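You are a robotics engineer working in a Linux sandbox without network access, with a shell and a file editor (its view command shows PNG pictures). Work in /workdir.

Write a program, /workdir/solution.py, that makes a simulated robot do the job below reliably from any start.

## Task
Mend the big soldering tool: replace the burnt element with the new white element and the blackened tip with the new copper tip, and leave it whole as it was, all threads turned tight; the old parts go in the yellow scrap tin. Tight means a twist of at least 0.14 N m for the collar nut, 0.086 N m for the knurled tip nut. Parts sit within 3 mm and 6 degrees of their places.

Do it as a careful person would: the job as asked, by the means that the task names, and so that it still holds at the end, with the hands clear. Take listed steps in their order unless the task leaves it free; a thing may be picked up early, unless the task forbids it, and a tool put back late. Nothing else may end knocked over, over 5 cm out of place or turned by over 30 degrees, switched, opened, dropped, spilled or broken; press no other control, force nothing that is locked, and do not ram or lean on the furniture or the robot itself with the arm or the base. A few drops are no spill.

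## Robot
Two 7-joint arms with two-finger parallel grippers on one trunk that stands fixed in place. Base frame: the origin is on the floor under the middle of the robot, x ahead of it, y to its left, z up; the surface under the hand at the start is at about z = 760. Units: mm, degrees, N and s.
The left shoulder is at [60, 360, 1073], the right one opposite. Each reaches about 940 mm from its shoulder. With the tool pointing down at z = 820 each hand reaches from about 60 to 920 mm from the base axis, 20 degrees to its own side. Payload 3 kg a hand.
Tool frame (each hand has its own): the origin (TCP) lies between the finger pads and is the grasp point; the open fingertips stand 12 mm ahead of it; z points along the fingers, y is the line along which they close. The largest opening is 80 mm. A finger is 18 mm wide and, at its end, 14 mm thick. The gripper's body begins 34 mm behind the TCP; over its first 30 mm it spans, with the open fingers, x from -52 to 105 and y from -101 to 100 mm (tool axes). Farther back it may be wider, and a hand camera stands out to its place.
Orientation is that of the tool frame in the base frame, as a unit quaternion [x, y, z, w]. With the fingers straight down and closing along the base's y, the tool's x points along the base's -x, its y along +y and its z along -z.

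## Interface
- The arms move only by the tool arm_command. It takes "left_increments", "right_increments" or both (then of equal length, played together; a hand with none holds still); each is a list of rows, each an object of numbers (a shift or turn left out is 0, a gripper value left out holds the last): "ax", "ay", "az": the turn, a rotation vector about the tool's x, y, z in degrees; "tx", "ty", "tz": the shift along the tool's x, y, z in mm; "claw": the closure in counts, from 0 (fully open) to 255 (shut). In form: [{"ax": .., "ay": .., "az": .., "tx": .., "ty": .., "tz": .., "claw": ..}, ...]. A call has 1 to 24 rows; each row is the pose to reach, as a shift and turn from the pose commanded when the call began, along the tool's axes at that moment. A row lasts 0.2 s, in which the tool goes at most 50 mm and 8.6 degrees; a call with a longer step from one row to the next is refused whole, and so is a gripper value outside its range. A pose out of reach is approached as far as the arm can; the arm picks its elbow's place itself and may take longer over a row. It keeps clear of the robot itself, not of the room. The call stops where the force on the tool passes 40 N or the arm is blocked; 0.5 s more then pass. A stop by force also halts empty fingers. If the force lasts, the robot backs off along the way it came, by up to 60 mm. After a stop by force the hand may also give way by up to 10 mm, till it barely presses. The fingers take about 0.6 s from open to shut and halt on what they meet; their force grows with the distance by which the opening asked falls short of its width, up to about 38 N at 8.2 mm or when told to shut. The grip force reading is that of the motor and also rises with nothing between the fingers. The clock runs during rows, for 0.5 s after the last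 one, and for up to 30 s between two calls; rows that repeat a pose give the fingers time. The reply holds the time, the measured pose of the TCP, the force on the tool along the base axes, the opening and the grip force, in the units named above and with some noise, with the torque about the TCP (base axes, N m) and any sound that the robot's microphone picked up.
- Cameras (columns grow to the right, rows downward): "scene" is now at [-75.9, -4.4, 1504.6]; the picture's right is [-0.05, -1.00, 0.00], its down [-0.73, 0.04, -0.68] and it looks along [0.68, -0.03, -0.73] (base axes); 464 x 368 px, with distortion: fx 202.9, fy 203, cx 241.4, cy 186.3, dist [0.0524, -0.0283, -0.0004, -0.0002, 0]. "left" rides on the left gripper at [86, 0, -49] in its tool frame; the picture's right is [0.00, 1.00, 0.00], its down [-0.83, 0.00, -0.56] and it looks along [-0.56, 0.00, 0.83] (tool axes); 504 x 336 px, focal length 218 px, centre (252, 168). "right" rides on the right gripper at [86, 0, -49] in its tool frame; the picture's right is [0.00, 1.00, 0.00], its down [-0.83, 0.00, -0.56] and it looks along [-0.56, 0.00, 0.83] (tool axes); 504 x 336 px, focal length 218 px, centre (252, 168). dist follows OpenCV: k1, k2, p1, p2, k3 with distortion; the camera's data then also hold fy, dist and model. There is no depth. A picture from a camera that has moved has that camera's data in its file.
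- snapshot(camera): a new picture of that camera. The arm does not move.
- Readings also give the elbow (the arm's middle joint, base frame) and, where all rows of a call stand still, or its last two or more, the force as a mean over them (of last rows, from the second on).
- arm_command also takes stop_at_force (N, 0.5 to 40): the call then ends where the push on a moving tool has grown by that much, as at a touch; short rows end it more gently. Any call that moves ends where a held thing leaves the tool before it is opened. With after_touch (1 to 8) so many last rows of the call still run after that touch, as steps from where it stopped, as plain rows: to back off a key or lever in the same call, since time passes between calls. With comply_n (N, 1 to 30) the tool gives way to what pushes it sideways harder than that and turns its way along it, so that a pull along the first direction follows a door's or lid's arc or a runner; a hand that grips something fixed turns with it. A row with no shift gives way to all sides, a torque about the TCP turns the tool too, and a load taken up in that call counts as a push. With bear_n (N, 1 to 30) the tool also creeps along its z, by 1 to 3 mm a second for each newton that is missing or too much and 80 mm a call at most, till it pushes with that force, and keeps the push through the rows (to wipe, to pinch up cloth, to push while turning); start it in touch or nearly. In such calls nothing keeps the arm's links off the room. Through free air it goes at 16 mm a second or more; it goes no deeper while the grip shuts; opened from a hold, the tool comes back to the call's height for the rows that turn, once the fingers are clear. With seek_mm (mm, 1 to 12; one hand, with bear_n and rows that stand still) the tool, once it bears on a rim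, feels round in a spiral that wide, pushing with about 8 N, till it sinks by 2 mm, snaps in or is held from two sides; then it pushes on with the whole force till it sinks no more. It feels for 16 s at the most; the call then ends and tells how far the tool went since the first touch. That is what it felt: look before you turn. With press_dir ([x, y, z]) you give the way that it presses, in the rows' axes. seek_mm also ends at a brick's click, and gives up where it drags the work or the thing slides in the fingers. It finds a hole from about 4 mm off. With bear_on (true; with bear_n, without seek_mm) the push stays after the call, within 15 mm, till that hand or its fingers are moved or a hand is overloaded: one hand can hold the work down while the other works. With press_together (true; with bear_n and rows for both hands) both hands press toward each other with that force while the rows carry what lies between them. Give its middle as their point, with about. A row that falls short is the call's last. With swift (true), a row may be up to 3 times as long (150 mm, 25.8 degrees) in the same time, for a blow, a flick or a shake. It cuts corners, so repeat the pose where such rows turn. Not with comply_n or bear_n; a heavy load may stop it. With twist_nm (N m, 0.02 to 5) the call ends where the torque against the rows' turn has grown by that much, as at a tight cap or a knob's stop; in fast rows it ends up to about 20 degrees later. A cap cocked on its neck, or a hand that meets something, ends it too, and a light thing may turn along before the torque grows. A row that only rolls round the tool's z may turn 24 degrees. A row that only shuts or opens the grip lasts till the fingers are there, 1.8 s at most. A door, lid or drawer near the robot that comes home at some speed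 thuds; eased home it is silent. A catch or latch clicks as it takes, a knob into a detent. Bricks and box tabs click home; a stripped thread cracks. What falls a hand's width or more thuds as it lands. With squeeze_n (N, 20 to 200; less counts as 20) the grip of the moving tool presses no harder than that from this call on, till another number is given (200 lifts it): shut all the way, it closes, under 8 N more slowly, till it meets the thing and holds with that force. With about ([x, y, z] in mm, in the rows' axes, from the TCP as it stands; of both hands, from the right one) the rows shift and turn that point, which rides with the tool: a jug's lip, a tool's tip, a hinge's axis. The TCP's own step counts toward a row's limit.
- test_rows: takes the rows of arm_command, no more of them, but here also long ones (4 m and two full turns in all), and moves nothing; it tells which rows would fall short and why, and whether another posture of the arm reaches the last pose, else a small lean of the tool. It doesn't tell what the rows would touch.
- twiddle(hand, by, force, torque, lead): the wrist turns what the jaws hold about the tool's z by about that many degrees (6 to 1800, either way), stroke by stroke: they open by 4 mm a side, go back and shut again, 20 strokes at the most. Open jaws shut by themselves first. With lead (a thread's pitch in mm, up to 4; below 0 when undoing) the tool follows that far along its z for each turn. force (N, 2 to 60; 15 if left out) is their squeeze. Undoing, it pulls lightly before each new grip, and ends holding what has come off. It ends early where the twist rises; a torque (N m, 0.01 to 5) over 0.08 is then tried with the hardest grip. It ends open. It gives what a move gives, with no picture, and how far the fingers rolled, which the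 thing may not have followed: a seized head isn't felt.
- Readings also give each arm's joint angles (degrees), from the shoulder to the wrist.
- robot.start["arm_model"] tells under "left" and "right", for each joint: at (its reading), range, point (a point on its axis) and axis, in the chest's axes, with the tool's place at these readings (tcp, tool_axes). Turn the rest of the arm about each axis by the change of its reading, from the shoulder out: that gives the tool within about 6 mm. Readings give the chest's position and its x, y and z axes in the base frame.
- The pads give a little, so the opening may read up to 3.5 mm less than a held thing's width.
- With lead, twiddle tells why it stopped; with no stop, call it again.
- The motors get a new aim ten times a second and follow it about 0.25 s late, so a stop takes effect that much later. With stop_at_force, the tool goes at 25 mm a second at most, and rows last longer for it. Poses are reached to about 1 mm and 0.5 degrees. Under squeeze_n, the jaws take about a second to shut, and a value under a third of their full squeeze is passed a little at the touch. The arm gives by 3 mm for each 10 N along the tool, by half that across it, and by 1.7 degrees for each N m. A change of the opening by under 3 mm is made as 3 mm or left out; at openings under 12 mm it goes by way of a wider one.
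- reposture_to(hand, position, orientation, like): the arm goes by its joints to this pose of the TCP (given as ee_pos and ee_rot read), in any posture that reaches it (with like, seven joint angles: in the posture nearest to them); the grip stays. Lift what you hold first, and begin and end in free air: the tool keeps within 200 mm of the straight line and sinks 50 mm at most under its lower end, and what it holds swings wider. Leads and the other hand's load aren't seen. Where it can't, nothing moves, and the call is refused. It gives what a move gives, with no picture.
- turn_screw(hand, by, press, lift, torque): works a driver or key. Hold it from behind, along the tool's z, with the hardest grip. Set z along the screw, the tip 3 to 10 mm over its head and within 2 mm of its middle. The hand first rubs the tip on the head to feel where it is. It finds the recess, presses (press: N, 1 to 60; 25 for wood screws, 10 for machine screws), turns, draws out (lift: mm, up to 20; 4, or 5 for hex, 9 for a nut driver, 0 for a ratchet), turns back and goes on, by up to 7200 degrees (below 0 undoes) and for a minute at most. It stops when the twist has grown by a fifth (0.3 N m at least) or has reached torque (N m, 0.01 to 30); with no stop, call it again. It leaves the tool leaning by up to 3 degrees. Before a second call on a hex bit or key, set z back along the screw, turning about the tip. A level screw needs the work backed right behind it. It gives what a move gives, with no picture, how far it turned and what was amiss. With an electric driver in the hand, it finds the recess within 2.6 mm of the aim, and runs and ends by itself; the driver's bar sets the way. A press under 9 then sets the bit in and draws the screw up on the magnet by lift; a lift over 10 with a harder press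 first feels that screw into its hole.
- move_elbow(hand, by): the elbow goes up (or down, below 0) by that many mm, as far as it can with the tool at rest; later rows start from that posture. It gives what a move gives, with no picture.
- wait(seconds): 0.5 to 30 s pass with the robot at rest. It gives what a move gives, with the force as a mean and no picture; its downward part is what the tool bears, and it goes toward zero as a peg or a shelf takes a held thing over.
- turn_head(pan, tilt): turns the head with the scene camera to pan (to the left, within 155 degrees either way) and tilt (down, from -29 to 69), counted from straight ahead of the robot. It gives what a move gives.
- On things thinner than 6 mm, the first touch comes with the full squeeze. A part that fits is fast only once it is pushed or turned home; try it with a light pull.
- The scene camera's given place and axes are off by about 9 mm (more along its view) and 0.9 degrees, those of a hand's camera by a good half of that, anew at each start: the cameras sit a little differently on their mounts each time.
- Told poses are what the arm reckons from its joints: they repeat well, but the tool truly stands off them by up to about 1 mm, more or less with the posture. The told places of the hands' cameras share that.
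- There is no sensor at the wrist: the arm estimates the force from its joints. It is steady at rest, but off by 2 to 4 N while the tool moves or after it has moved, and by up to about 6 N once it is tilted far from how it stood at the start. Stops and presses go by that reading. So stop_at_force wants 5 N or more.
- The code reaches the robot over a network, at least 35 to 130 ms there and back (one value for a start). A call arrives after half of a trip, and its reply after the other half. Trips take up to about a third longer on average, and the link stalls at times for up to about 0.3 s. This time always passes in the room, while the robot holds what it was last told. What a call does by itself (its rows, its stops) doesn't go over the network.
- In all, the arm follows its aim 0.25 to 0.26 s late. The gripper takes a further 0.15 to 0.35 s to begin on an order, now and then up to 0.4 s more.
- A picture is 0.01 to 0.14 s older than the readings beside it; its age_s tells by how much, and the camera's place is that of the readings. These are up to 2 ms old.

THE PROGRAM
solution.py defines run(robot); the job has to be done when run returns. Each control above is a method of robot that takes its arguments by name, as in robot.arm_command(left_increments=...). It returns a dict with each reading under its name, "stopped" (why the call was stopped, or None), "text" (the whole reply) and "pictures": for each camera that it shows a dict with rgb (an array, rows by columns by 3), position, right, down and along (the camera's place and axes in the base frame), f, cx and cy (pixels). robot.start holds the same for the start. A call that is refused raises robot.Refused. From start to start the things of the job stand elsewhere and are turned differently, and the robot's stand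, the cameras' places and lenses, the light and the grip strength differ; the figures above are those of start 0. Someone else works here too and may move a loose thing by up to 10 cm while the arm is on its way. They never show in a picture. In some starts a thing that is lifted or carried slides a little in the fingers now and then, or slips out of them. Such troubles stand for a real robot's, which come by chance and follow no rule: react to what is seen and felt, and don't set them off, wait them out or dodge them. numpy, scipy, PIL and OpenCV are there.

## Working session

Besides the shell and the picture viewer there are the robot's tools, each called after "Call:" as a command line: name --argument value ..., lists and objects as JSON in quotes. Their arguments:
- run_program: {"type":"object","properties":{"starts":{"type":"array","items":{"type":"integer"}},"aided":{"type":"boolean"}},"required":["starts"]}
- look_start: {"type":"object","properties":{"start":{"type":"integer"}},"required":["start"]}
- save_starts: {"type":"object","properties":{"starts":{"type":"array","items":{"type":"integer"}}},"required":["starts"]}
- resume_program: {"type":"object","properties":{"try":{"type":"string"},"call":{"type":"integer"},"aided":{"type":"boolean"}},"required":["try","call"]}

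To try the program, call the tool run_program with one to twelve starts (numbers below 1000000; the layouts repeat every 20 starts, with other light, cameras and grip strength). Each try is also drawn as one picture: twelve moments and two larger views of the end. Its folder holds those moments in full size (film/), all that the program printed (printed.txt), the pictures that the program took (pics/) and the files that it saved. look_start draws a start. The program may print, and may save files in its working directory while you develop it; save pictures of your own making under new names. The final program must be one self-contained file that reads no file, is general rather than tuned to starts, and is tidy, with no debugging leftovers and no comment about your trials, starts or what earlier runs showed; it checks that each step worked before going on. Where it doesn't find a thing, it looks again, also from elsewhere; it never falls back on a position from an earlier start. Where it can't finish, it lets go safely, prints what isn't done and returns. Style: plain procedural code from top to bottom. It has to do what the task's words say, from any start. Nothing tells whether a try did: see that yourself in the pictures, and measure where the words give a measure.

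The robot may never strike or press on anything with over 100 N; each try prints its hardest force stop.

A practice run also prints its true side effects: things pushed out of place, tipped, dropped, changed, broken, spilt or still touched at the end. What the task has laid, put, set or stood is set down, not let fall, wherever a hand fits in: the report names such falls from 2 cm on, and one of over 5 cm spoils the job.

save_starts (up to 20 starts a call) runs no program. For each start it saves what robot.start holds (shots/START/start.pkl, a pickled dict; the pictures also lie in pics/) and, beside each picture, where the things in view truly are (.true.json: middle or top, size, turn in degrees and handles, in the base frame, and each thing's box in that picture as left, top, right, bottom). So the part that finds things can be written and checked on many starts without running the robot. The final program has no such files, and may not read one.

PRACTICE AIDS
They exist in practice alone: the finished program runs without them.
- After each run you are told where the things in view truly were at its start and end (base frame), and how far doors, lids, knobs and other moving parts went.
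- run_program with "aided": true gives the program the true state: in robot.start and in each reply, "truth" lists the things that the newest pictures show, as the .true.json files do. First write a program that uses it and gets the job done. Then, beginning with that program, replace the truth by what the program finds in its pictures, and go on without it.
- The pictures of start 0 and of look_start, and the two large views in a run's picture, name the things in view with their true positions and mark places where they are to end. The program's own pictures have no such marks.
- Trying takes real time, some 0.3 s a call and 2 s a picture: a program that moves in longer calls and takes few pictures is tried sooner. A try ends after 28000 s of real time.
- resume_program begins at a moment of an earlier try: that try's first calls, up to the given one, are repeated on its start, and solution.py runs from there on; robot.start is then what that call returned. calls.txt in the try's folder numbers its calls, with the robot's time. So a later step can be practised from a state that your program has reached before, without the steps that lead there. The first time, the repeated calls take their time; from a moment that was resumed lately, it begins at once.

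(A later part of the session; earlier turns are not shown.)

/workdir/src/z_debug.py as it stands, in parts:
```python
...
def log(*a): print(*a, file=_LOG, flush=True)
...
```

Call:
run_program --starts '[1,2,3,0,8,13,26,39]' --aided true

```text
start 1: the program ran to its end; ended at 380 s after 278 calls; force stops 0; side effects: none; picture: runs/022_start1/film.png
truly, at the start (base frame, mm): steel barrel middle [495.0, -71.0, 907.0], turned -135.0 degrees; vented heat shield middle [495.0, -71.0, 894.0], turned -135.0 degrees; copper tip middle [615.0, 7.0, 790.0], turned 45.0 degrees; tip sleeve middle [495.0, -71.0, 949.0], turned -135.0 degrees; white element middle [587.0, -21.0, 793.0], turned 45.0 degrees; collar nut middle [495.0, -71.0, 867.0], turned -135.0 degrees; knurled tip nut middle [495.0, -71.0, 936.0], turned -135.0 degrees; blackened tip middle [495.0, -71.0, 951.0], turned -135.0 degrees; scrap top [547.0, 71.0, 764.0], turned -7.0 degrees; soldering tool leaflet middle [620.0, -234.0, 888.0], turned -135.0 degrees; dispenser cold tap lever middle [832.0, -18.0, 1021.0], turned to -0.0 degrees (shut 0.0, open 25.0); black plant pot middle [905.0, -413.0, 1055.0], turned 50.0 degrees
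truly, at the end (base frame, mm): steel barrel middle [496.0, -70.0, 907.0], turned 75.0 degrees; vented heat shield middle [495.0, -71.0, 894.0], turned 86.0 degrees; copper tip middle [615.0, 7.0, 790.0], turned 45.0 degrees; tip sleeve middle [401.0, -131.0, 769.0], turned 68.0 degrees; white element middle [587.0, -21.0, 793.0], turned 45.0 degrees; collar nut middle [495.0, -71.0, 867.0], turned -135.0 degrees; knurled tip nut middle [361.0, -120.0, 768.0], turned 170.0 degrees; blackened tip middle [534.0, 77.0, 769.0], turned -110.0 degrees; scrap top [547.0, 71.0, 764.0], turned -7.0 degrees; yellow scrap tin middle [547.0, 71.0, 771.0], turned -7.0 degrees; soldering tool leaflet middle [620.0, -234.0, 888.0], turned -135.0 degrees; dispenser cold tap lever middle [832.0, -18.0, 1021.0], turned to -0.0 degrees (shut 0.0, open 25.0)
truly, parts that move: dispenser cold tap lever turns from 0 (shut) to 25 (open) degrees: -0 at the start, -0 to -0 on the way, -0 at the end; dispenser hot tap lever turns from 0 (shut) to 25 (open) degrees: -0 at the start, -0 to -0 on the way, -0 at the end

start 2: the program ran to its end; ended at 358 s after 282 calls; force stops 0; side effects: none; picture: runs/022_start2/film.png
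truly, at the start (base frame, mm): steel barrel middle [450.0, -50.0, 907.0], turned -90.0 degrees; vented heat shield middle [450.0, -50.0, 894.0], turned -90.0 degrees; copper tip middle [480.0, 90.0, 790.0], turned 90.0 degrees; white element middle [480.0, 50.0, 793.0], turned 90.0 degrees; collar nut middle [450.0, -50.0, 867.0], turned -90.0 degrees; knurled tip nut middle [450.0, -50.0, 936.0], turned -90.0 degrees; scrap top [409.0, 143.0, 764.0], turned -96.0 degrees; dispenser cold tap lever middle [651.0, 225.0, 1021.0], turned to -0.0 degrees (shut 0.0, open 25.0); dispenser hot tap lever middle [651.0, 335.0, 1021.0], turned to -0.0 degrees (shut 0.0, open 25.0); white water dispenser middle [768.0, 280.0, 1056.0], turned 90.0 degrees; soldering tool leaflet middle [654.0, -77.0, 888.0], turned -90.0 degrees; yellow scrap tin middle [409.0, 143.0, 771.0], turned -96.0 degrees
truly, at the end (base frame, mm): steel barrel middle [451.0, -50.0, 907.0], turned 153.0 degrees; vented heat shield middle [450.0, -50.0, 894.0], turned 147.0 degrees; copper tip middle [480.0, 90.0, 790.0], turned 90.0 degrees; white element middle [480.0, 50.0, 793.0], turned 90.0 degrees; collar nut middle [450.0, -50.0, 867.0], turned -90.0 degrees; knurled tip nut middle [391.0, -179.0, 768.0], turned -73.0 degrees; blackened tip middle [413.0, 152.0, 769.0], turned 149.0 degrees; scrap top [409.0, 143.0, 764.0], turned -96.0 degrees; soldering tool leaflet middle [654.0, -77.0, 888.0], turned -90.0 degrees; yellow scrap tin middle [409.0, 143.0, 771.0], turned -96.0 degrees; dispenser hot tap lever middle [651.0, 335.0, 1021.0], turned to -0.0 degrees (shut 0.0, open 25.0); dispenser cold tap lever middle [651.0, 225.0, 1021.0], turned to -0.0 degrees (shut 0.0, open 25.0);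 white water dispenser middle [768.0, 280.0, 1056.0], turned 90.0 degrees
truly, parts that move: dispenser cold tap lever turns from 0 (shut) to 25 (open) degrees: -0 at the start, -0 to -0 on the way, -0 at the end; dispenser hot tap lever turns from 0 (shut) to 25 (open) degrees: -0 at the start, -0 to -0 on the way, -0 at the end

start 3: the program ran to its end; ended at 64 s after 55 calls; force stops 0; side effects: none; picture: runs/022_start3/film.png
truly, at the start (base frame, mm): steel barrel middle [636.0, -141.0, 907.0], turned -135.0 degrees; vented heat shield middle [636.0, -141.0, 894.0], turned -135.0 degrees; copper tip middle [757.0, -64.0, 790.0], turned 45.0 degrees; tip sleeve middle [636.0, -141.0, 949.0], turned -135.0 degrees; white element middle [728.0, -92.0, 793.0], turned 45.0 degrees; collar nut middle [636.0, -141.0, 867.0], turned -135.0 degrees; knurled tip nut middle [636.0, -141.0, 936.0], turned -135.0 degrees; blackened tip middle [636.0, -141.0, 951.0], turned -135.0 degrees; scrap top [701.0, 20.0, 764.0], turned -135.0 degrees; yellow scrap tin middle [701.0, 20.0, 771.0], turned -135.0 degrees; soldering tool leaflet middle [761.0, -305.0, 888.0], turned -135.0 degrees; dispenser cold tap lever middle [973.0, -89.0, 1021.0], turned to -0.0 degrees (shut 0.0, open 25.0)
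truly, at the end (base frame, mm): steel barrel middle [636.0, -141.0, 907.0], turned -135.0 degrees; vented heat shield middle [636.0, -141.0, 894.0], turned -135.0 degrees; copper tip middle [757.0, -64.0, 790.0], turned 45.0 degrees; tip sleeve middle [636.0, -141.0, 949.0], turned -135.0 degrees; white element middle [728.0, -92.0, 793.0], turned 45.0 degrees; collar nut middle [636.0, -141.0, 867.0], turned -135.0 degrees; knurled tip nut middle [636.0, -141.0, 936.0], turned -135.0 degrees; blackened tip middle [636.0, -141.0, 951.0], turned -135.0 degrees; scrap top [701.0, 20.0, 764.0], turned -135.0 degrees; yellow scrap tin middle [701.0, 20.0, 771.0], turned -135.0 degrees; soldering tool leaflet middle [761.0, -305.0, 888.0], turned -135.0 degrees; dispenser hot tap lever middle [1051.0, -11.0, 1021.0], turned to -0.0 degrees (shut 0.0, open 25.0); white water dispenser middle [1095.0, -133.0, 1056.0], turned 45.0 degrees
truly, parts that move: dispenser cold tap lever turns from 0 (shut) to 25 (open) degrees: -0 at the start, -0 to -0 on the way, -0 at the end; dispenser hot tap lever turns from 0 (shut) to 25 (open) degrees: -0 at the start, -0 to -0 on the way, -0 at the end

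start 0: the program ran to its end; ended at 66 s after 55 calls; force stops 0; side effects: none; picture: runs/022_start0/film.png
truly, at the start (base frame, mm): steel barrel middle [566.0, -141.0, 907.0], turned -135.0 degrees; vented heat shield middle [566.0, -141.0, 894.0], turned -135.0 degrees; copper tip middle [686.0, -64.0, 790.0], turned 45.0 degrees; tip sleeve middle [566.0, -141.0, 949.0], turned -135.0 degrees; white element middle [658.0, -92.0, 793.0], turned 45.0 degrees; collar nut middle [566.0, -141.0, 867.0], turned -135.0 degrees; knurled tip nut middle [566.0, -141.0, 936.0], turned -135.0 degrees; blackened tip middle [566.0, -141.0, 951.0], turned -135.0 degrees; scrap top [534.0, -53.0, 764.0], turned 58.0 degrees; dispenser cold tap lever middle [902.0, -89.0, 1021.0], turned to -0.0 degrees (shut 0.0, open 25.0); dispenser hot tap lever middle [980.0, -11.0, 1021.0], turned to -0.0 degrees (shut 0.0, open 25.0); soldering tool leaflet middle [691.0, -305.0, 888.0], turned -135.0 degrees
truly, at the end (base frame, mm): steel barrel middle [566.0, -141.0, 907.0], turned -135.0 degrees; vented heat shield middle [566.0, -141.0, 894.0], turned -135.0 degrees; copper tip middle [686.0, -64.0, 790.0], turned 45.0 degrees; tip sleeve middle [566.0, -141.0, 949.0], turned -135.0 degrees; white element middle [658.0, -92.0, 793.0], turned 45.0 degrees; collar nut middle [566.0, -141.0, 867.0], turned -135.0 degrees; knurled tip nut middle [566.0, -141.0, 936.0], turned -135.0 degrees; blackened tip middle [566.0, -141.0, 951.0], turned -135.0 degrees; scrap top [534.0, -53.0, 764.0], turned 58.0 degrees; dispenser cold tap lever middle [902.0, -89.0, 1021.0], turned to -0.0 degrees (shut 0.0, open 25.0); soldering tool leaflet middle [691.0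, -305.0, 888.0], turned -135.0 degrees; yellow scrap tin middle [534.0, -53.0, 771.0], turned 58.0 degrees; dispenser hot tap lever middle [980.0, -11.0, 1021.0], turned to -0.0 degrees (shut 0.0, open 25.0); white water dispenser middle [1024.0, -133.0, 1056.0], turned 45.0 degrees
truly, parts that move: dispenser cold tap lever turns from 0 (shut) to 25 (open) degrees: -0 at the start, -0 to -0 on the way, -0 at the end; dispenser hot tap lever turns from 0 (shut) to 25 (open) degrees: -0 at the start, -0 to -0 on the way, -0 at the end

start 8: the program ran to its end; ended at 63 s after 55 calls; force stops 0; side effects: none; picture: runs/022_start8/film.png
truly, at the start (base frame, mm): steel barrel middle [450.0, -150.0, 907.0], turned -90.0 degrees; vented heat shield middle [450.0, -150.0, 894.0], turned -90.0 degrees; copper tip middle [480.0, -10.0, 790.0], turned 90.0 degrees; tip sleeve middle [450.0, -150.0, 949.0], turned -90.0 degrees; white element middle [480.0, -50.0, 793.0], turned 90.0 degrees; collar nut middle [450.0, -150.0, 867.0], turned -90.0 degrees; knurled tip nut middle [450.0, -150.0, 936.0], turned -90.0 degrees; blackened tip middle [450.0, -150.0, 951.0], turned -90.0 degrees; scrap top [421.0, 60.0, 764.0], turned 89.0 degrees; dispenser cold tap lever middle [651.0, 125.0, 1021.0], turned to -0.0 degrees (shut 0.0, open 25.0); dispenser hot tap lever middle [651.0, 235.0, 1021.0], turned to -0.0 degrees (shut 0.0, open 25.0); white water dispenser middle [768.0, 180.0, 1056.0], turned 90.0 degrees; soldering tool leaflet middle [654.0, -177.0, 888.0], turned -90.0 degrees; yellow scrap tin middle [421.0, 60.0, 771.0], turned 89.0 degrees
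truly, at the end (base frame, mm): steel barrel middle [450.0, -150.0, 907.0], turned -90.0 degrees; vented heat shield middle [450.0, -150.0, 894.0], turned -90.0 degrees; copper tip middle [480.0, -10.0, 790.0], turned 90.0 degrees; tip sleeve middle [450.0, -150.0, 949.0], turned -90.0 degrees; white element middle [480.0, -50.0, 793.0], turned 90.0 degrees; collar nut middle [450.0, -150.0, 867.0], turned -90.0 degrees; knurled tip nut middle [450.0, -150.0, 936.0], turned -90.0 degrees; blackened tip middle [450.0, -150.0, 951.0], turned -90.0 degrees; scrap top [421.0, 60.0, 764.0], turned 89.0 degrees; dispenser cold tap lever middle [651.0, 125.0, 1021.0], turned to -0.0 degrees (shut 0.0, open 25.0); yellow scrap tin middle [421.0, 60.0, 771.0], turned 89.0 degrees; soldering tool leaflet middle [654.0, -177.0, 888.0], turned -90.0 degrees; dispenser hot tap lever middle [651.0, 235.0, 1021.0], turned to -0.0 degrees (shut 0.0, open 25.0); white water dispenser middle [768.0, 180.0, 1056.0], turned 90.0 degrees
truly, parts that move: dispenser cold tap lever turns from 0 (shut) to 25 (open) degrees: -0 at the start, -0 to -0 on the way, -0 at the end; dispenser hot tap lever turns from 0 (shut) to 25 (open) degrees: -0 at the start, -0 to -0 on the way, -0 at the end

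start 13: the program ran to its end; ended at 66 s after 55 calls; force stops 0; side effects: none; picture: runs/022_start13/film.png
truly, at the start (base frame, mm): steel barrel middle [566.0, -71.0, 907.0], turned -135.0 degrees; vented heat shield middle [566.0, -71.0, 894.0], turned -135.0 degrees; copper tip middle [686.0, 7.0, 790.0], turned 45.0 degrees; tip sleeve middle [566.0, -71.0, 949.0], turned -135.0 degrees; white element middle [658.0, -21.0, 793.0], turned 45.0 degrees; collar nut middle [566.0, -71.0, 867.0], turned -135.0 degrees; knurled tip nut middle [566.0, -71.0, 936.0], turned -135.0 degrees; blackened tip middle [566.0, -71.0, 951.0], turned -135.0 degrees; scrap top [631.0, 91.0, 764.0], turned -135.0 degrees; soldering tool leaflet middle [691.0, -234.0, 888.0], turned -135.0 degrees; black plant pot middle [976.0, -413.0, 1035.0], turned 50.0 degrees; black plant pot middle [976.0, -413.0, 1025.0], turned 110.0 degrees; dispenser cold tap lever middle [902.0, -18.0, 1021.0], turned to -0.0 degrees (shut 0.0, open 25.0); black plant pot middle [976.0, -413.0, 1015.0], turned 80.0 degrees; black plant pot middle [976.0, -413.0, 1006.0], turned 50.0 degrees; black plant pot middle [976.0, -413.0, 996.0], turned 110.0 degrees
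truly, at the end (base frame, mm): steel barrel middle [566.0, -71.0, 907.0], turned -135.0 degrees; vented heat shield middle [566.0, -71.0, 894.0], turned -135.0 degrees; copper tip middle [686.0, 7.0, 790.0], turned 45.0 degrees; tip sleeve middle [566.0, -71.0, 949.0], turned -135.0 degrees; white element middle [658.0, -21.0, 793.0], turned 45.0 degrees; collar nut middle [566.0, -71.0, 867.0], turned -135.0 degrees; knurled tip nut middle [566.0, -71.0, 936.0], turned -135.0 degrees; blackened tip middle [566.0, -71.0, 951.0], turned -135.0 degrees; scrap top [631.0, 91.0, 764.0], turned -135.0 degrees; dispenser cold tap lever middle [902.0, -18.0, 1021.0], turned to -0.0 degrees (shut 0.0, open 25.0); yellow scrap tin middle [631.0, 91.0, 771.0], turned -135.0 degrees; soldering tool leaflet middle [691.0, -234.0, 888.0], turned -135.0 degrees; dispenser hot tap lever middle [980.0, 59.0, 1021.0], turned to -0.0 degrees (shut 0.0, open 25.0); white water dispenser middle [1024.0, -62.0, 1056.0], turned 45.0 degrees
truly, parts that move: dispenser cold tap lever turns from 0 (shut) to 25 (open) degrees: -0 at the start, -0 to -0 on the way, -0 at the end; dispenser hot tap lever turns from 0 (shut) to 25 (open) degrees: -0 at the start, -0 to -0 on the way, -0 at the end

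start 26: the program ran to its end; ended at 65 s after 55 calls; force stops 0; side effects: none; picture: runs/022_start26/film.png
truly, at the start (base frame, mm): steel barrel middle [495.0, -71.0, 907.0], turned -135.0 degrees; vented heat shield middle [495.0, -71.0, 894.0], turned -135.0 degrees; copper tip middle [615.0, 7.0, 790.0], turned 45.0 degrees; tip sleeve middle [495.0, -71.0, 949.0], turned -135.0 degrees; white element middle [587.0, -21.0, 793.0], turned 45.0 degrees; collar nut middle [495.0, -71.0, 867.0], turned -135.0 degrees; knurled tip nut middle [495.0, -71.0, 936.0], turned -135.0 degrees; blackened tip middle [495.0, -71.0, 951.0], turned -135.0 degrees; scrap top [523.0, 60.0, 764.0], turned -14.0 degrees; soldering tool leaflet middle [612.0, -230.0, 888.0], turned -136.0 degrees; dispenser cold tap lever middle [832.0, -18.0, 1021.0], turned to -0.0 degrees (shut 0.0, open 25.0); dispenser hot tap lever middle [909.0, 59.0, 1021.0], turned to -0.0 degrees (shut 0.0, open 25.0); black plant pot middle [905.0, -413.0, 1055.0], turned 50.0 degrees; black plant pot middle [905.0, -413.0, 1045.0], turned 80.0 degrees; black plant pot middle [905.0, -413.0, 1035.0], turned 50.0 degrees; black plant pot middle [905.0, -413.0, 1015.0], turned 80.0 degrees
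truly, at the end (base frame, mm): steel barrel middle [495.0, -71.0, 907.0], turned -135.0 degrees; vented heat shield middle [495.0, -71.0, 894.0], turned -135.0 degrees; copper tip middle [615.0, 7.0, 790.0], turned 45.0 degrees; tip sleeve middle [495.0, -71.0, 949.0], turned -135.0 degrees; white element middle [587.0, -21.0, 793.0], turned 45.0 degrees; collar nut middle [495.0, -71.0, 867.0], turned -135.0 degrees; knurled tip nut middle [495.0, -71.0, 936.0], turned -135.0 degrees; blackened tip middle [495.0, -71.0, 951.0], turned -135.0 degrees; scrap top [523.0, 60.0, 764.0], turned -14.0 degrees; yellow scrap tin middle [523.0, 60.0, 771.0], turned -14.0 degrees; soldering tool leaflet middle [612.0, -230.0, 888.0], turned -136.0 degrees; dispenser hot tap lever middle [909.0, 59.0, 1021.0], turned to -0.0 degrees (shut 0.0, open 25.0); white water dispenser middle [953.0, -62.0, 1056.0], turned 45.0 degrees
truly, parts that move: dispenser cold tap lever turns from 0 (shut) to 25 (open) degrees: -0 at the start, -0 to -0 on the way, -0 at the end; dispenser hot tap lever turns from 0 (shut) to 25 (open) degrees: -0 at the start, -0 to -0 on the way, -0 at the end

start 39: the program ran to its end; ended at 65 s after 55 calls; force stops 0; side effects: none; picture: runs/022_start39/film.png
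truly, at the start (base frame, mm): steel barrel middle [566.0, -71.0, 907.0], turned -135.0 degrees; vented heat shield middle [566.0, -71.0, 894.0], turned -135.0 degrees; copper tip middle [686.0, 7.0, 790.0], turned 45.0 degrees; tip sleeve middle [566.0, -71.0, 949.0], turned -135.0 degrees; white element middle [658.0, -21.0, 793.0], turned 45.0 degrees; collar nut middle [566.0, -71.0, 867.0], turned -135.0 degrees; knurled tip nut middle [566.0, -71.0, 936.0], turned -135.0 degrees; blackened tip middle [566.0, -71.0, 951.0], turned -135.0 degrees; scrap top [631.0, 90.0, 764.0], turned -135.0 degrees; soldering tool leaflet middle [691.0, -234.0, 888.0], turned -135.0 degrees; dispenser cold tap lever middle [902.0, -19.0, 1021.0], turned to -0.0 degrees (shut 0.0, open 25.0); yellow scrap tin middle [631.0, 90.0, 771.0], turned -135.0 degrees; dispenser hot tap lever middle [980.0, 59.0, 1021.0], turned to -0.0 degrees (shut 0.0, open 25.0)
truly, at the end (base frame, mm): steel barrel middle [566.0, -71.0, 907.0], turned -135.0 degrees; vented heat shield middle [566.0, -71.0, 894.0], turned -135.0 degrees; copper tip middle [686.0, 7.0, 790.0], turned 45.0 degrees; tip sleeve middle [566.0, -71.0, 949.0], turned -135.0 degrees; white element middle [658.0, -21.0, 793.0], turned 45.0 degrees; collar nut middle [566.0, -71.0, 867.0], turned -135.0 degrees; knurled tip nut middle [566.0, -71.0, 936.0], turned -135.0 degrees; blackened tip middle [566.0, -71.0, 951.0], turned -135.0 degrees; scrap top [631.0, 90.0, 764.0], turned -135.0 degrees; yellow scrap tin middle [631.0, 90.0, 771.0], turned -135.0 degrees; soldering tool leaflet middle [691.0, -234.0, 888.0], turned -135.0 degrees; dispenser hot tap lever middle [980.0, 59.0, 1021.0], turned to -0.0 degrees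 (shut 0.0, open 25.0); white water dispenser middle [1024.0, -62.0, 1056.0], turned 45.0 degrees
truly, parts that move: dispenser cold tap lever turns from 0 (shut) to 25 (open) degrees: -0 at the start, -0 to -0 on the way, -0 at the end; dispenser hot tap lever turns from 0 (shut) to 25 (open) degrees: -0 at the start, -0 to -0 on the way, -0 at the end
```

```bash
cd /workdir
python3 - <<'EOF'
import re
for s in (1,2):
    L=open(f'runs/022_start{s}/log.txt').read().split('\n');st={};on=False;print('== start',s);k=0
    for i,l in enumerate(L):
        if l.startswith('      T'):
            for m in re.finditer(r'(\w+):\d+,-?\d+,(\d+)-\d+/(-?\d+)/',l): st[m[1]]=int(m[3])
        if 'COLLARTEST' in l: on=True
        nxt=dict(st)
        for l2 in L[i+1:i+4]:
            if re.match(r'\d',l2): break
            for m in re.finditer(r'(\w+):\d+,-?\d+,(\d+)-\d+/(-?\d+)/',l2): nxt[m[1]]=int(m[3])
        m=re.match(r'\d+ (\w+).* y(-?\d+) .* er (\S+) F (\S+) M \S+,(\S+) w (\S+) g (\S+)(.*)',l)
        if 'heard' in l and (on or k<21): print(l)
        if not m: continue
        if 'bear_n' in l and k<20: k+=1; print('nut y',m[2],'Mz',m[5],'Fz',m[4].split(',')[2],m[8],'nut',nxt['knurled_tip_nut'],'barrel',nxt['steel_barrel'],'rel',(nxt['knurled_tip_nut']-nxt['steel_barrel']+180)%360-180)
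        if on: print('col y',m[2],'erz',m[3].split(',')[2],'Mz',m[5],'w',m[6],'g',m[7],'collar',nxt['collar_nut'])
EOF
```

```text
== start 1
nut y 179 Mz 0.06 Fz 7.3  bear_n=10 nut -150 barrel -149 rel -1
     | heard: pop
nut y 164 Mz 0.13 Fz 5.9  bear_n=10 nut -164 barrel -162 rel -2
nut y 149 Mz 0.05 Fz 10.8  bear_n=10 nut -179 barrel -175 rel -4
nut y 179 Mz 0.1 Fz 13.6  bear_n=15 nut 168 barrel 175 rel -7
nut y 164 Mz -0.03 Fz 12.4  bear_n=15 nut 155 barrel 165 rel -10
nut y 149 Mz 0.09 Fz 15.1  bear_n=15 nut 142 barrel 152 rel -10
nut y 179 Mz 0.06 Fz 13  bear_n=20 nut 128 barrel 138 rel -10
nut y 164 Mz 0.13 Fz 19.5  bear_n=20 nut 115 barrel 131 rel -16
nut y 149 Mz 0.08 Fz 18.4  bear_n=20 nut 102 barrel 118 rel -16
nut y 179 Mz 0.22 Fz 12.9  bear_n=25 nut 87 barrel 104 rel -17
nut y 164 Mz 0.08 Fz 19.8  bear_n=25 nut 76 barrel 95 rel -19
nut y 149 Mz 0.18 Fz 25.9  bear_n=25 nut 61 barrel 81 rel -20
nut y 179 Mz 0.13 Fz 13.7  bear_n=30 nut 47 barrel 66 rel -19
nut y 164 Mz 0.1 Fz 25.5  bear_n=30 nut 32 barrel 52 rel -20
nut y 149 Mz 0.15 Fz 27.8  bear_n=30 nut 17 barrel 40 rel -23
nut y 194 Mz 0.08 Fz 11.2  bear_n=10 nut -166 barrel -144 rel -22
nut y 194 Mz -0.07 Fz 15.6  bear_n=15 nut 13 barrel 34 rel -21
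nut y 194 Mz -0.02 Fz 19.7  bear_n=20 nut -167 barrel 64 rel 129
nut y 194 Mz -0.05 Fz 25.7  bear_n=25 nut 14 barrel 65 rel -51
nut y 194 Mz 0.1 Fz 29.4  bear_n=30 nut -167 barrel 65 rel 128
col y 160 erz -0.2 Mz -0.01 w 38.9 g 41.0 collar -135
col y 157 erz 0.7 Mz 0.46 w 38.9 g 39.9 collar -135
col y 154 erz 0.5 Mz 0.32 w 38.5 g 39.4 collar -135
col y 151 erz 0.8 Mz 0.68 w 38.2 g 37.8 collar -135
col y 148 erz 1.5 Mz 1.06 w 38.2 g 37.1 collar -135
col y 145 erz 2.3 Mz 1.29 w 38.2 g 37.7 collar -135
col y 142 erz 1.7 Mz 1.09 w 38.5 g 38.9 collar -135
col y 139 erz 1.6 Mz 0.84 w 38.9 g 41.2 collar -135
col y 136 erz 1.5 Mz 0.75 w 39.2 g 41.0 collar -135
col y 133 erz 1.6 Mz 0.71 w 39.2 g 41.2 collar -135
col y 130 erz 1.1 Mz 0.64 w 38.9 g 41.4 collar -135
col y 127 erz 0.5 Mz 0.41 w 38.9 g 39.8 collar -135
col y 124 erz 0.3 Mz 0.25 w 38.5 g 38.7 collar -135
col y 121 erz 0.4 Mz 0.56 w 38.2 g 37.2 collar -135
col y 118 erz 1.6 Mz 0.83 w 38.2 g 37.7 collar -135
col y 115 erz 1.8 Mz 1.02 w 38.2 g 38.8 collar -135
col y 112 erz 1.7 Mz 1.07 w 38.5 g 39.7 collar -135
col y 109 erz 1.7 Mz 0.91 w 38.9 g 41.4 collar -135
col y 106 erz 1.7 Mz 0.96 w 39.2 g 41.1 collar -135
col y 103 erz 1.4 Mz 0.73 w 39.2 g 41.1 collar -135
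col y 100 erz 1 Mz 0.62 w 38.9 g 41.2 collar -135
col y 97 erz 0.5 Mz 0.51 w 38.9 g 40.2 collar -135
col y 94 erz 0.2 Mz 0.32 w 38.2 g 38.7 collar -135
col y 91 erz 1 Mz 0.58 w 38.2 g 37.7 collar -135
col y 88 erz 1.4 Mz 0.67 w 38.2 g 37.5 collar -135
col y 88 erz 1.4 Mz -0.08 w 54.0 g 0.1 collar -135
== start 2
nut y 183 Mz 0.2 Fz 5.8  bear_n=10 nut -105 barrel -104 rel -1
     | heard: pop
nut y 168 Mz -0.06 Fz 9.1  bear_n=10 nut -119 barrel -118 rel -1
nut y 153 Mz 0.11 Fz 9.4  bear_n=10 nut -134 barrel -133 rel -1
     | heard: snap
nut y 183 Mz 0.15 Fz 11.2  bear_n=15 nut -145 barrel -143 rel -2
     | heard: pop
nut y 168 Mz -0.01 Fz 12.2  bear_n=15 nut -159 barrel -151 rel -8
nut y 153 Mz 0.14 Fz 15  bear_n=15 nut -172 barrel -161 rel -11
nut y 183 Mz -0.08 Fz 11.9  bear_n=20 nut 179 barrel -170 rel -11
nut y 168 Mz 0.04 Fz 18.4  bear_n=20 nut 168 barrel 180 rel -12
nut y 153 Mz 0.09 Fz 19.1  bear_n=20 nut 153 barrel 166 rel -13
nut y 183 Mz 0.12 Fz 11.1  bear_n=25 nut 147 barrel 160 rel -13
nut y 168 Mz 0.1 Fz 21.8  bear_n=25 nut 135 barrel 151 rel -16
nut y 153 Mz -0.04 Fz 24.8  bear_n=25 nut 120 barrel 136 rel -16
nut y 183 Mz -0.04 Fz 11.5  bear_n=30 nut 111 barrel 128 rel -17
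nut y 168 Mz 0.15 Fz 24.2  bear_n=30 nut 99 barrel 119 rel -20
nut y 153 Mz 0.14 Fz 28.6  bear_n=30 nut 85 barrel 110 rel -25
nut y 198 Mz -0.09 Fz 9.6  bear_n=10 nut -94 barrel -69 rel -25
nut y 198 Mz 0.06 Fz 15.5  bear_n=15 nut 86 barrel 110 rel -24
nut y 198 Mz 0.01 Fz 18.5  bear_n=20 nut -95 barrel 147 rel 118
nut y 198 Mz -0.05 Fz 24.1  bear_n=25 nut 89 barrel 149 rel -60
nut y 198 Mz 0.21 Fz 28.4  bear_n=30 nut -91 barrel 149 rel 120
col y 186 erz 0.1 Mz 0.12 w 39.0 g 24.2 collar -90
col y 183 erz 1.4 Mz 0.77 w 39.2 g 23.8 collar -90
col y 180 erz 1.5 Mz 0.69 w 39.3 g 24.4 collar -90
col y 177 erz 1.2 Mz 0.62 w 39.3 g 23.4 collar -90
col y 174 erz 1 Mz 0.67 w 39.2 g 23.8 collar -90
col y 171 erz 0.4 Mz 0.22 w 39.0 g 23.7 collar -90
col y 168 erz 0.6 Mz 0.29 w 38.7 g 22.5 collar -90
col y 165 erz 0.5 Mz 0.27 w 38.3 g 22.0 collar -90
col y 162 erz 1.4 Mz 0.6 w 38.3 g 22.0 collar -90
col y 159 erz 1.8 Mz 0.88 w 38.6 g 22.9 collar -90
col y 156 erz 1.3 Mz 0.59 w 39.0 g 23.8 collar -90
col y 153 erz 1.4 Mz 0.7 w 39.2 g 24.3 collar -90
col y 150 erz 1.2 Mz 0.72 w 39.3 g 24.0 collar -90
col y 147 erz 1.4 Mz 0.59 w 39.3 g 23.6 collar -90
col y 144 erz 1.4 Mz 0.57 w 39.2 g 24.2 collar -90
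col y 141 erz 0.9 Mz 0.55 w 39.0 g 23.5 collar -90
col y 138 erz 0.5 Mz 0.46 w 38.7 g 23.2 collar -90
col y 135 erz 0.5 Mz 0.38 w 38.3 g 22.7 collar -90
col y 132 erz 1.2 Mz 0.65 w 38.3 g 21.9 collar -90
col y 129 erz 0.9 Mz 0.61 w 38.7 g 23.0 collar -90
col y 126 erz 1.5 Mz 0.82 w 39.0 g 23.6 collar -90
col y 123 erz 1.6 Mz 0.86 w 39.2 g 24.3 collar -90
col y 120 erz 1.4 Mz 0.66 w 39.3 g 23.8 collar -90
col y 117 erz 1.2 Mz 0.63 w 39.3 g 24.7 collar -90
col y 114 erz 1.4 Mz 0.83 w 39.2 g 23.6 collar -90
col y 114 erz 0.4 Mz 0.11 w 54.2 g 0.1 collar -90
```

```bash
cd /workdir && ls -la && ls src dev runs | head -100
```

```text
total 56
drwxr-xr-x  8 agent agent  4096 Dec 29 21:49 .
drwxr-xr-x 22 root  root   4096 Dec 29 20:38 ..
drwxr-xr-x  2 agent agent  4096 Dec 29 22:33 dev
drwxr-xr-x  2 agent agent  4096 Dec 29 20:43 pics
drwxr-xr-x 45 agent agent  4096 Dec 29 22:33 runs
drwxr-xr-x 22 agent agent  4096 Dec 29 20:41 shots
-rw-r--r--  1 agent agent 14569 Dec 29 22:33 solution.py
drwxr-xr-x  2 agent agent  4096 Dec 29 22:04 src
drwxr-xr-x  3 agent agent  4096 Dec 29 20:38 start0
dev:
aided1.py
aided2.py
aided3.py
k1.py
k2.py
kin.py
last.sh
lib0.py
lib1.py
lib2.py
lib3.py
mock.py
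mont.py

runs:
002_start1
003_start2
004_start2
005_start2
006_start2
007_start2
008_start2
009_start2
010_start2
011_start2
012_start2
013_start2
014_start2
015_start2
016_start2
017_start2
018_start2
019_start3
019_start8
020_start0
020_start1
020_start10
020_start11
020_start3
020_start4
020_start5
020_start7
021_start0
021_start1
021_start10
021_start11
021_start3
021_start4
021_start5
021_start7
022_start0
022_start1
022_start13
022_start2
022_start26
022_start3
022_start39
022_start8

src:
a_motion.py
z_debug.py
```

```bash
cd /workdir && cat src/a_motion.py && cat src/z_debug.py
```

```text
"""Mend the soldering tool: new element, new tip, old parts into the scrap tin."""
import math

import cv2
import numpy as np
from scipy import ndimage, optimize
from scipy.spatial.transform import Rotation

ARM_STIFFNESS = 3.3  # N per mm along the tool
UP = np.array([0.0, 0.0, 1.0])

S = {}  # the robot, its last readings and what is known of the bench


class GiveUp(Exception):
    """The job cannot be carried on."""


# ---------------------------------------------------------------- moving

def heading(yaw):
    return np.array([math.cos(math.radians(yaw)), math.sin(math.radians(yaw)), 0.0])


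def bearing(vector):
    return math.degrees(math.atan2(vector[1], vector[0]))


def wrap(angle, period=360.0):
    return (angle + period / 2) % period - period / 2


def level(point, z):
    return np.array([point[0], point[1], z], float)


def attitude(yaw, tilt=0.0):
    """Tool axes with the fingers down, swung by tilt towards the heading yaw."""
    return Rotation.from_euler("ZY", [yaw, -tilt], degrees=True).as_matrix() @ np.diag([-1.0, 1.0, -1.0])


def note(reply):
    S["pos"] = np.array(reply["right_ee_pos"], float)
    S["rot"] = Rotation.from_quat(reply["right_ee_rot"]).as_matrix()
    S["force"] = np.array(reply["right_ft_force"], float)
    S["width"] = reply["right_gripper_width"]
    S["reply"] = reply
    return reply


def adopt_measured():
    """Count the following moves from where the hand really is."""
    S["aim"], S["aim_rot"] = S["pos"].copy(), S["rot"].copy()
    S["yaw"] += wrap(bearing(S["rot"][:, 1]) - 90 - S["yaw"])
    S["tilt"] = math.degrees(math.atan2(S["rot"][:, 2] @ heading(S["yaw"]), -S["rot"][2, 2]))


def closure(opening):
    return int(round(255 * (1 - opening / 80)))


def rows_for(poses):
    rows = []
    for point, yaw, tilt in poses:
        shift = S["aim_rot"].T @ (point - S["aim"])
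        turn = Rotation.from_matrix(S["aim_rot"].T @ attitude(yaw, tilt)).as_rotvec(degrees=True)
        rows.append(dict(zip(("tx", "ty", "tz", "ax", "ay", "az"), map(float, [*shift, *turn]))))
    return rows


def send(rows, end, **options):
    """Play rows and keep track of the commanded pose. Tells why they stopped, or None."""
    begin, begin_rot = S["aim"], S["aim_rot"]
    reply = note(S["robot"].arm_command(right_increments=rows, **options))
    S["aim"], S["aim_rot"], S["yaw"], S["tilt"] = end
    why = reply["stopped"]
    if why and "row's line" in why and np.linalg.norm(end[0] - begin) > 0.1:
        way = (end[0] - begin) / np.linalg.norm(end[0] - begin)
        S["aim"] = begin + way * ((S["pos"] - begin) @ way)
    elif why:
        adopt_measured()
    elif "bear_n" in options:
        along = S["aim_rot"][:, 2]
        S["aim"] = S["aim"] + along * ((S["pos"] - S["aim"] - S["force"] / ARM_STIFFNESS) @ along)
    dbg_move(rows, options)  #DBG
    if "out of reach" in reply["text"]:
        adopt_measured()
        why = "out of reach"
    return why


def follow(poses, opening=None, **options):
    for first in range(0, len(poses), 20):
        part = poses[first:first + 20]
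        rows = rows_for(part)
        if opening is not None:
            rows[0]["claw"] = closure(opening)
        point, yaw, tilt = part[-1]
        why = send(rows, (point, attitude(yaw, tilt), yaw, tilt), **options)
        if why:
            return why
    return None


def line(point, yaw=None, tilt=None, step=40.0):
    point = np.array(point, float)
    yaw = S["yaw"] if yaw is None else yaw
    tilt = S["tilt"] if tilt is None else tilt
    turn = math.hypot(yaw - S["yaw"], tilt - S["tilt"])
    count = max(1, math.ceil(max(np.linalg.norm(point - S["aim"]) / step, turn / 7.5)))
    return [(S["aim"] + (point - S["aim"]) * k, S["yaw"] + (yaw - S["yaw"]) * k, S["tilt"] + (tilt - S["tilt"]) * k)
            for k in np.arange(1, count + 1) / count]


def move(point, yaw=None, tilt=None, step=40.0, **options):
    return follow(line(point, yaw, tilt, step), **options)


def settle(point, yaw, tilt=0.0):
    """Go to a pose and work off the lag that the joints' friction leaves."""
    why = move(point, yaw, tilt)
    for _ in range(3):
        if why or np.linalg.norm(S["pos"] - point) < 0.45:
            break
        adopt_measured()
        why = move(point, yaw, tilt)
    return why


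def roll(angle, **options):
    """Turn about the fingers' own axis; above 0 is anticlockwise from above."""
    count = math.ceil(abs(angle) / 20)
    rows = [{"az": -angle * (k + 1) / count} for k in range(count)]
    end_rot = S["aim_rot"] @ Rotation.from_euler("z", -angle, degrees=True).as_matrix()
    return send(rows, (S["aim"], end_rot, S["yaw"] + angle, S["tilt"]), **options)


def jaws(opening):
    """Open to that width, or shut with 0. Gives the width reached."""
    note(S["robot"].arm_command(right_increments=[{"claw": closure(opening)}]))
    dbg_move([opening], {})  #DBG
    return S["width"]


def begin(robot):
    S.clear()
    S.update(robot=robot, yaw=0.0)
    note(robot.start)
    adopt_measured()

np.set_printoptions(precision=1, suppress=True, linewidth=200)
import sys as _sys, time as _time, pickle as _pickle
_LOG = open('log.txt', 'w'); _D = {'n': 0}
def log(*a): print(*a, file=_LOG, flush=True)
def things():
    t = S['reply'].get('truth', []); t = t['things'] if isinstance(t, dict) else t
    return {x['name']: x for x in t}
def dbg_truth():
    o = []
    for n, x in things().items():
        if 'size' in x and 'centre' in x and 'dispenser' not in n:
            s = '%s:%d,%d,%d-%d/%d/%d' % (n.replace(' ', '_'), *x['centre'][:2], *x['foot_top_z'], x['yaw'], x['tilt'])
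            if _D.get(n) != s: o.append(s)
            _D[n] = s
    if o: log('      T', ' '.join(o))
def dbg_move(rows, options):
    r = S['reply']; _D['n'] += 1
    f = lambda v: ','.join('%g' % round(x, 2) for x in v)
    fr = _sys._getframe(1); names = []
    while fr and len(names) < 4:
        if fr.f_code.co_name not in ('send', 'follow', 'move'): names.append(fr.f_code.co_name)
        if fr.f_code.co_name == 'run': break
        fr = fr.f_back
    log(_D['n'], '<'.join(names[:3]), 'p', f(S['pos']), 'y%.0f t%.0f' % (S['yaw'], S['tilt']), 'e', f(np.round(S['pos'] - S['aim'], 1)), 'er', f(np.round(Rotation.from_matrix(S['rot'] @ S['aim_rot'].T).as_rotvec(degrees=True), 1)),
        'F', f(r['right_ft_force']), 'M', f(r['right_moment']), 'w', S['width'], 'g', r['right_finger_force'], *['%s=%s' % kv for kv in options.items()])
    for l in r['text'].split('\n'):
        if not l.startswith(('t:', 'left_', 'right_', 'chest', 'head', 'pictures', 'left joints', 'right joints', 'truth', 'stops so far')): log('     |', l[:300])
    dbg_truth()
def dbg_snap(cam, name=''):
    _D['n'] += 1; log(_D['n'], 'snap', cam, name); dbg_truth()
```

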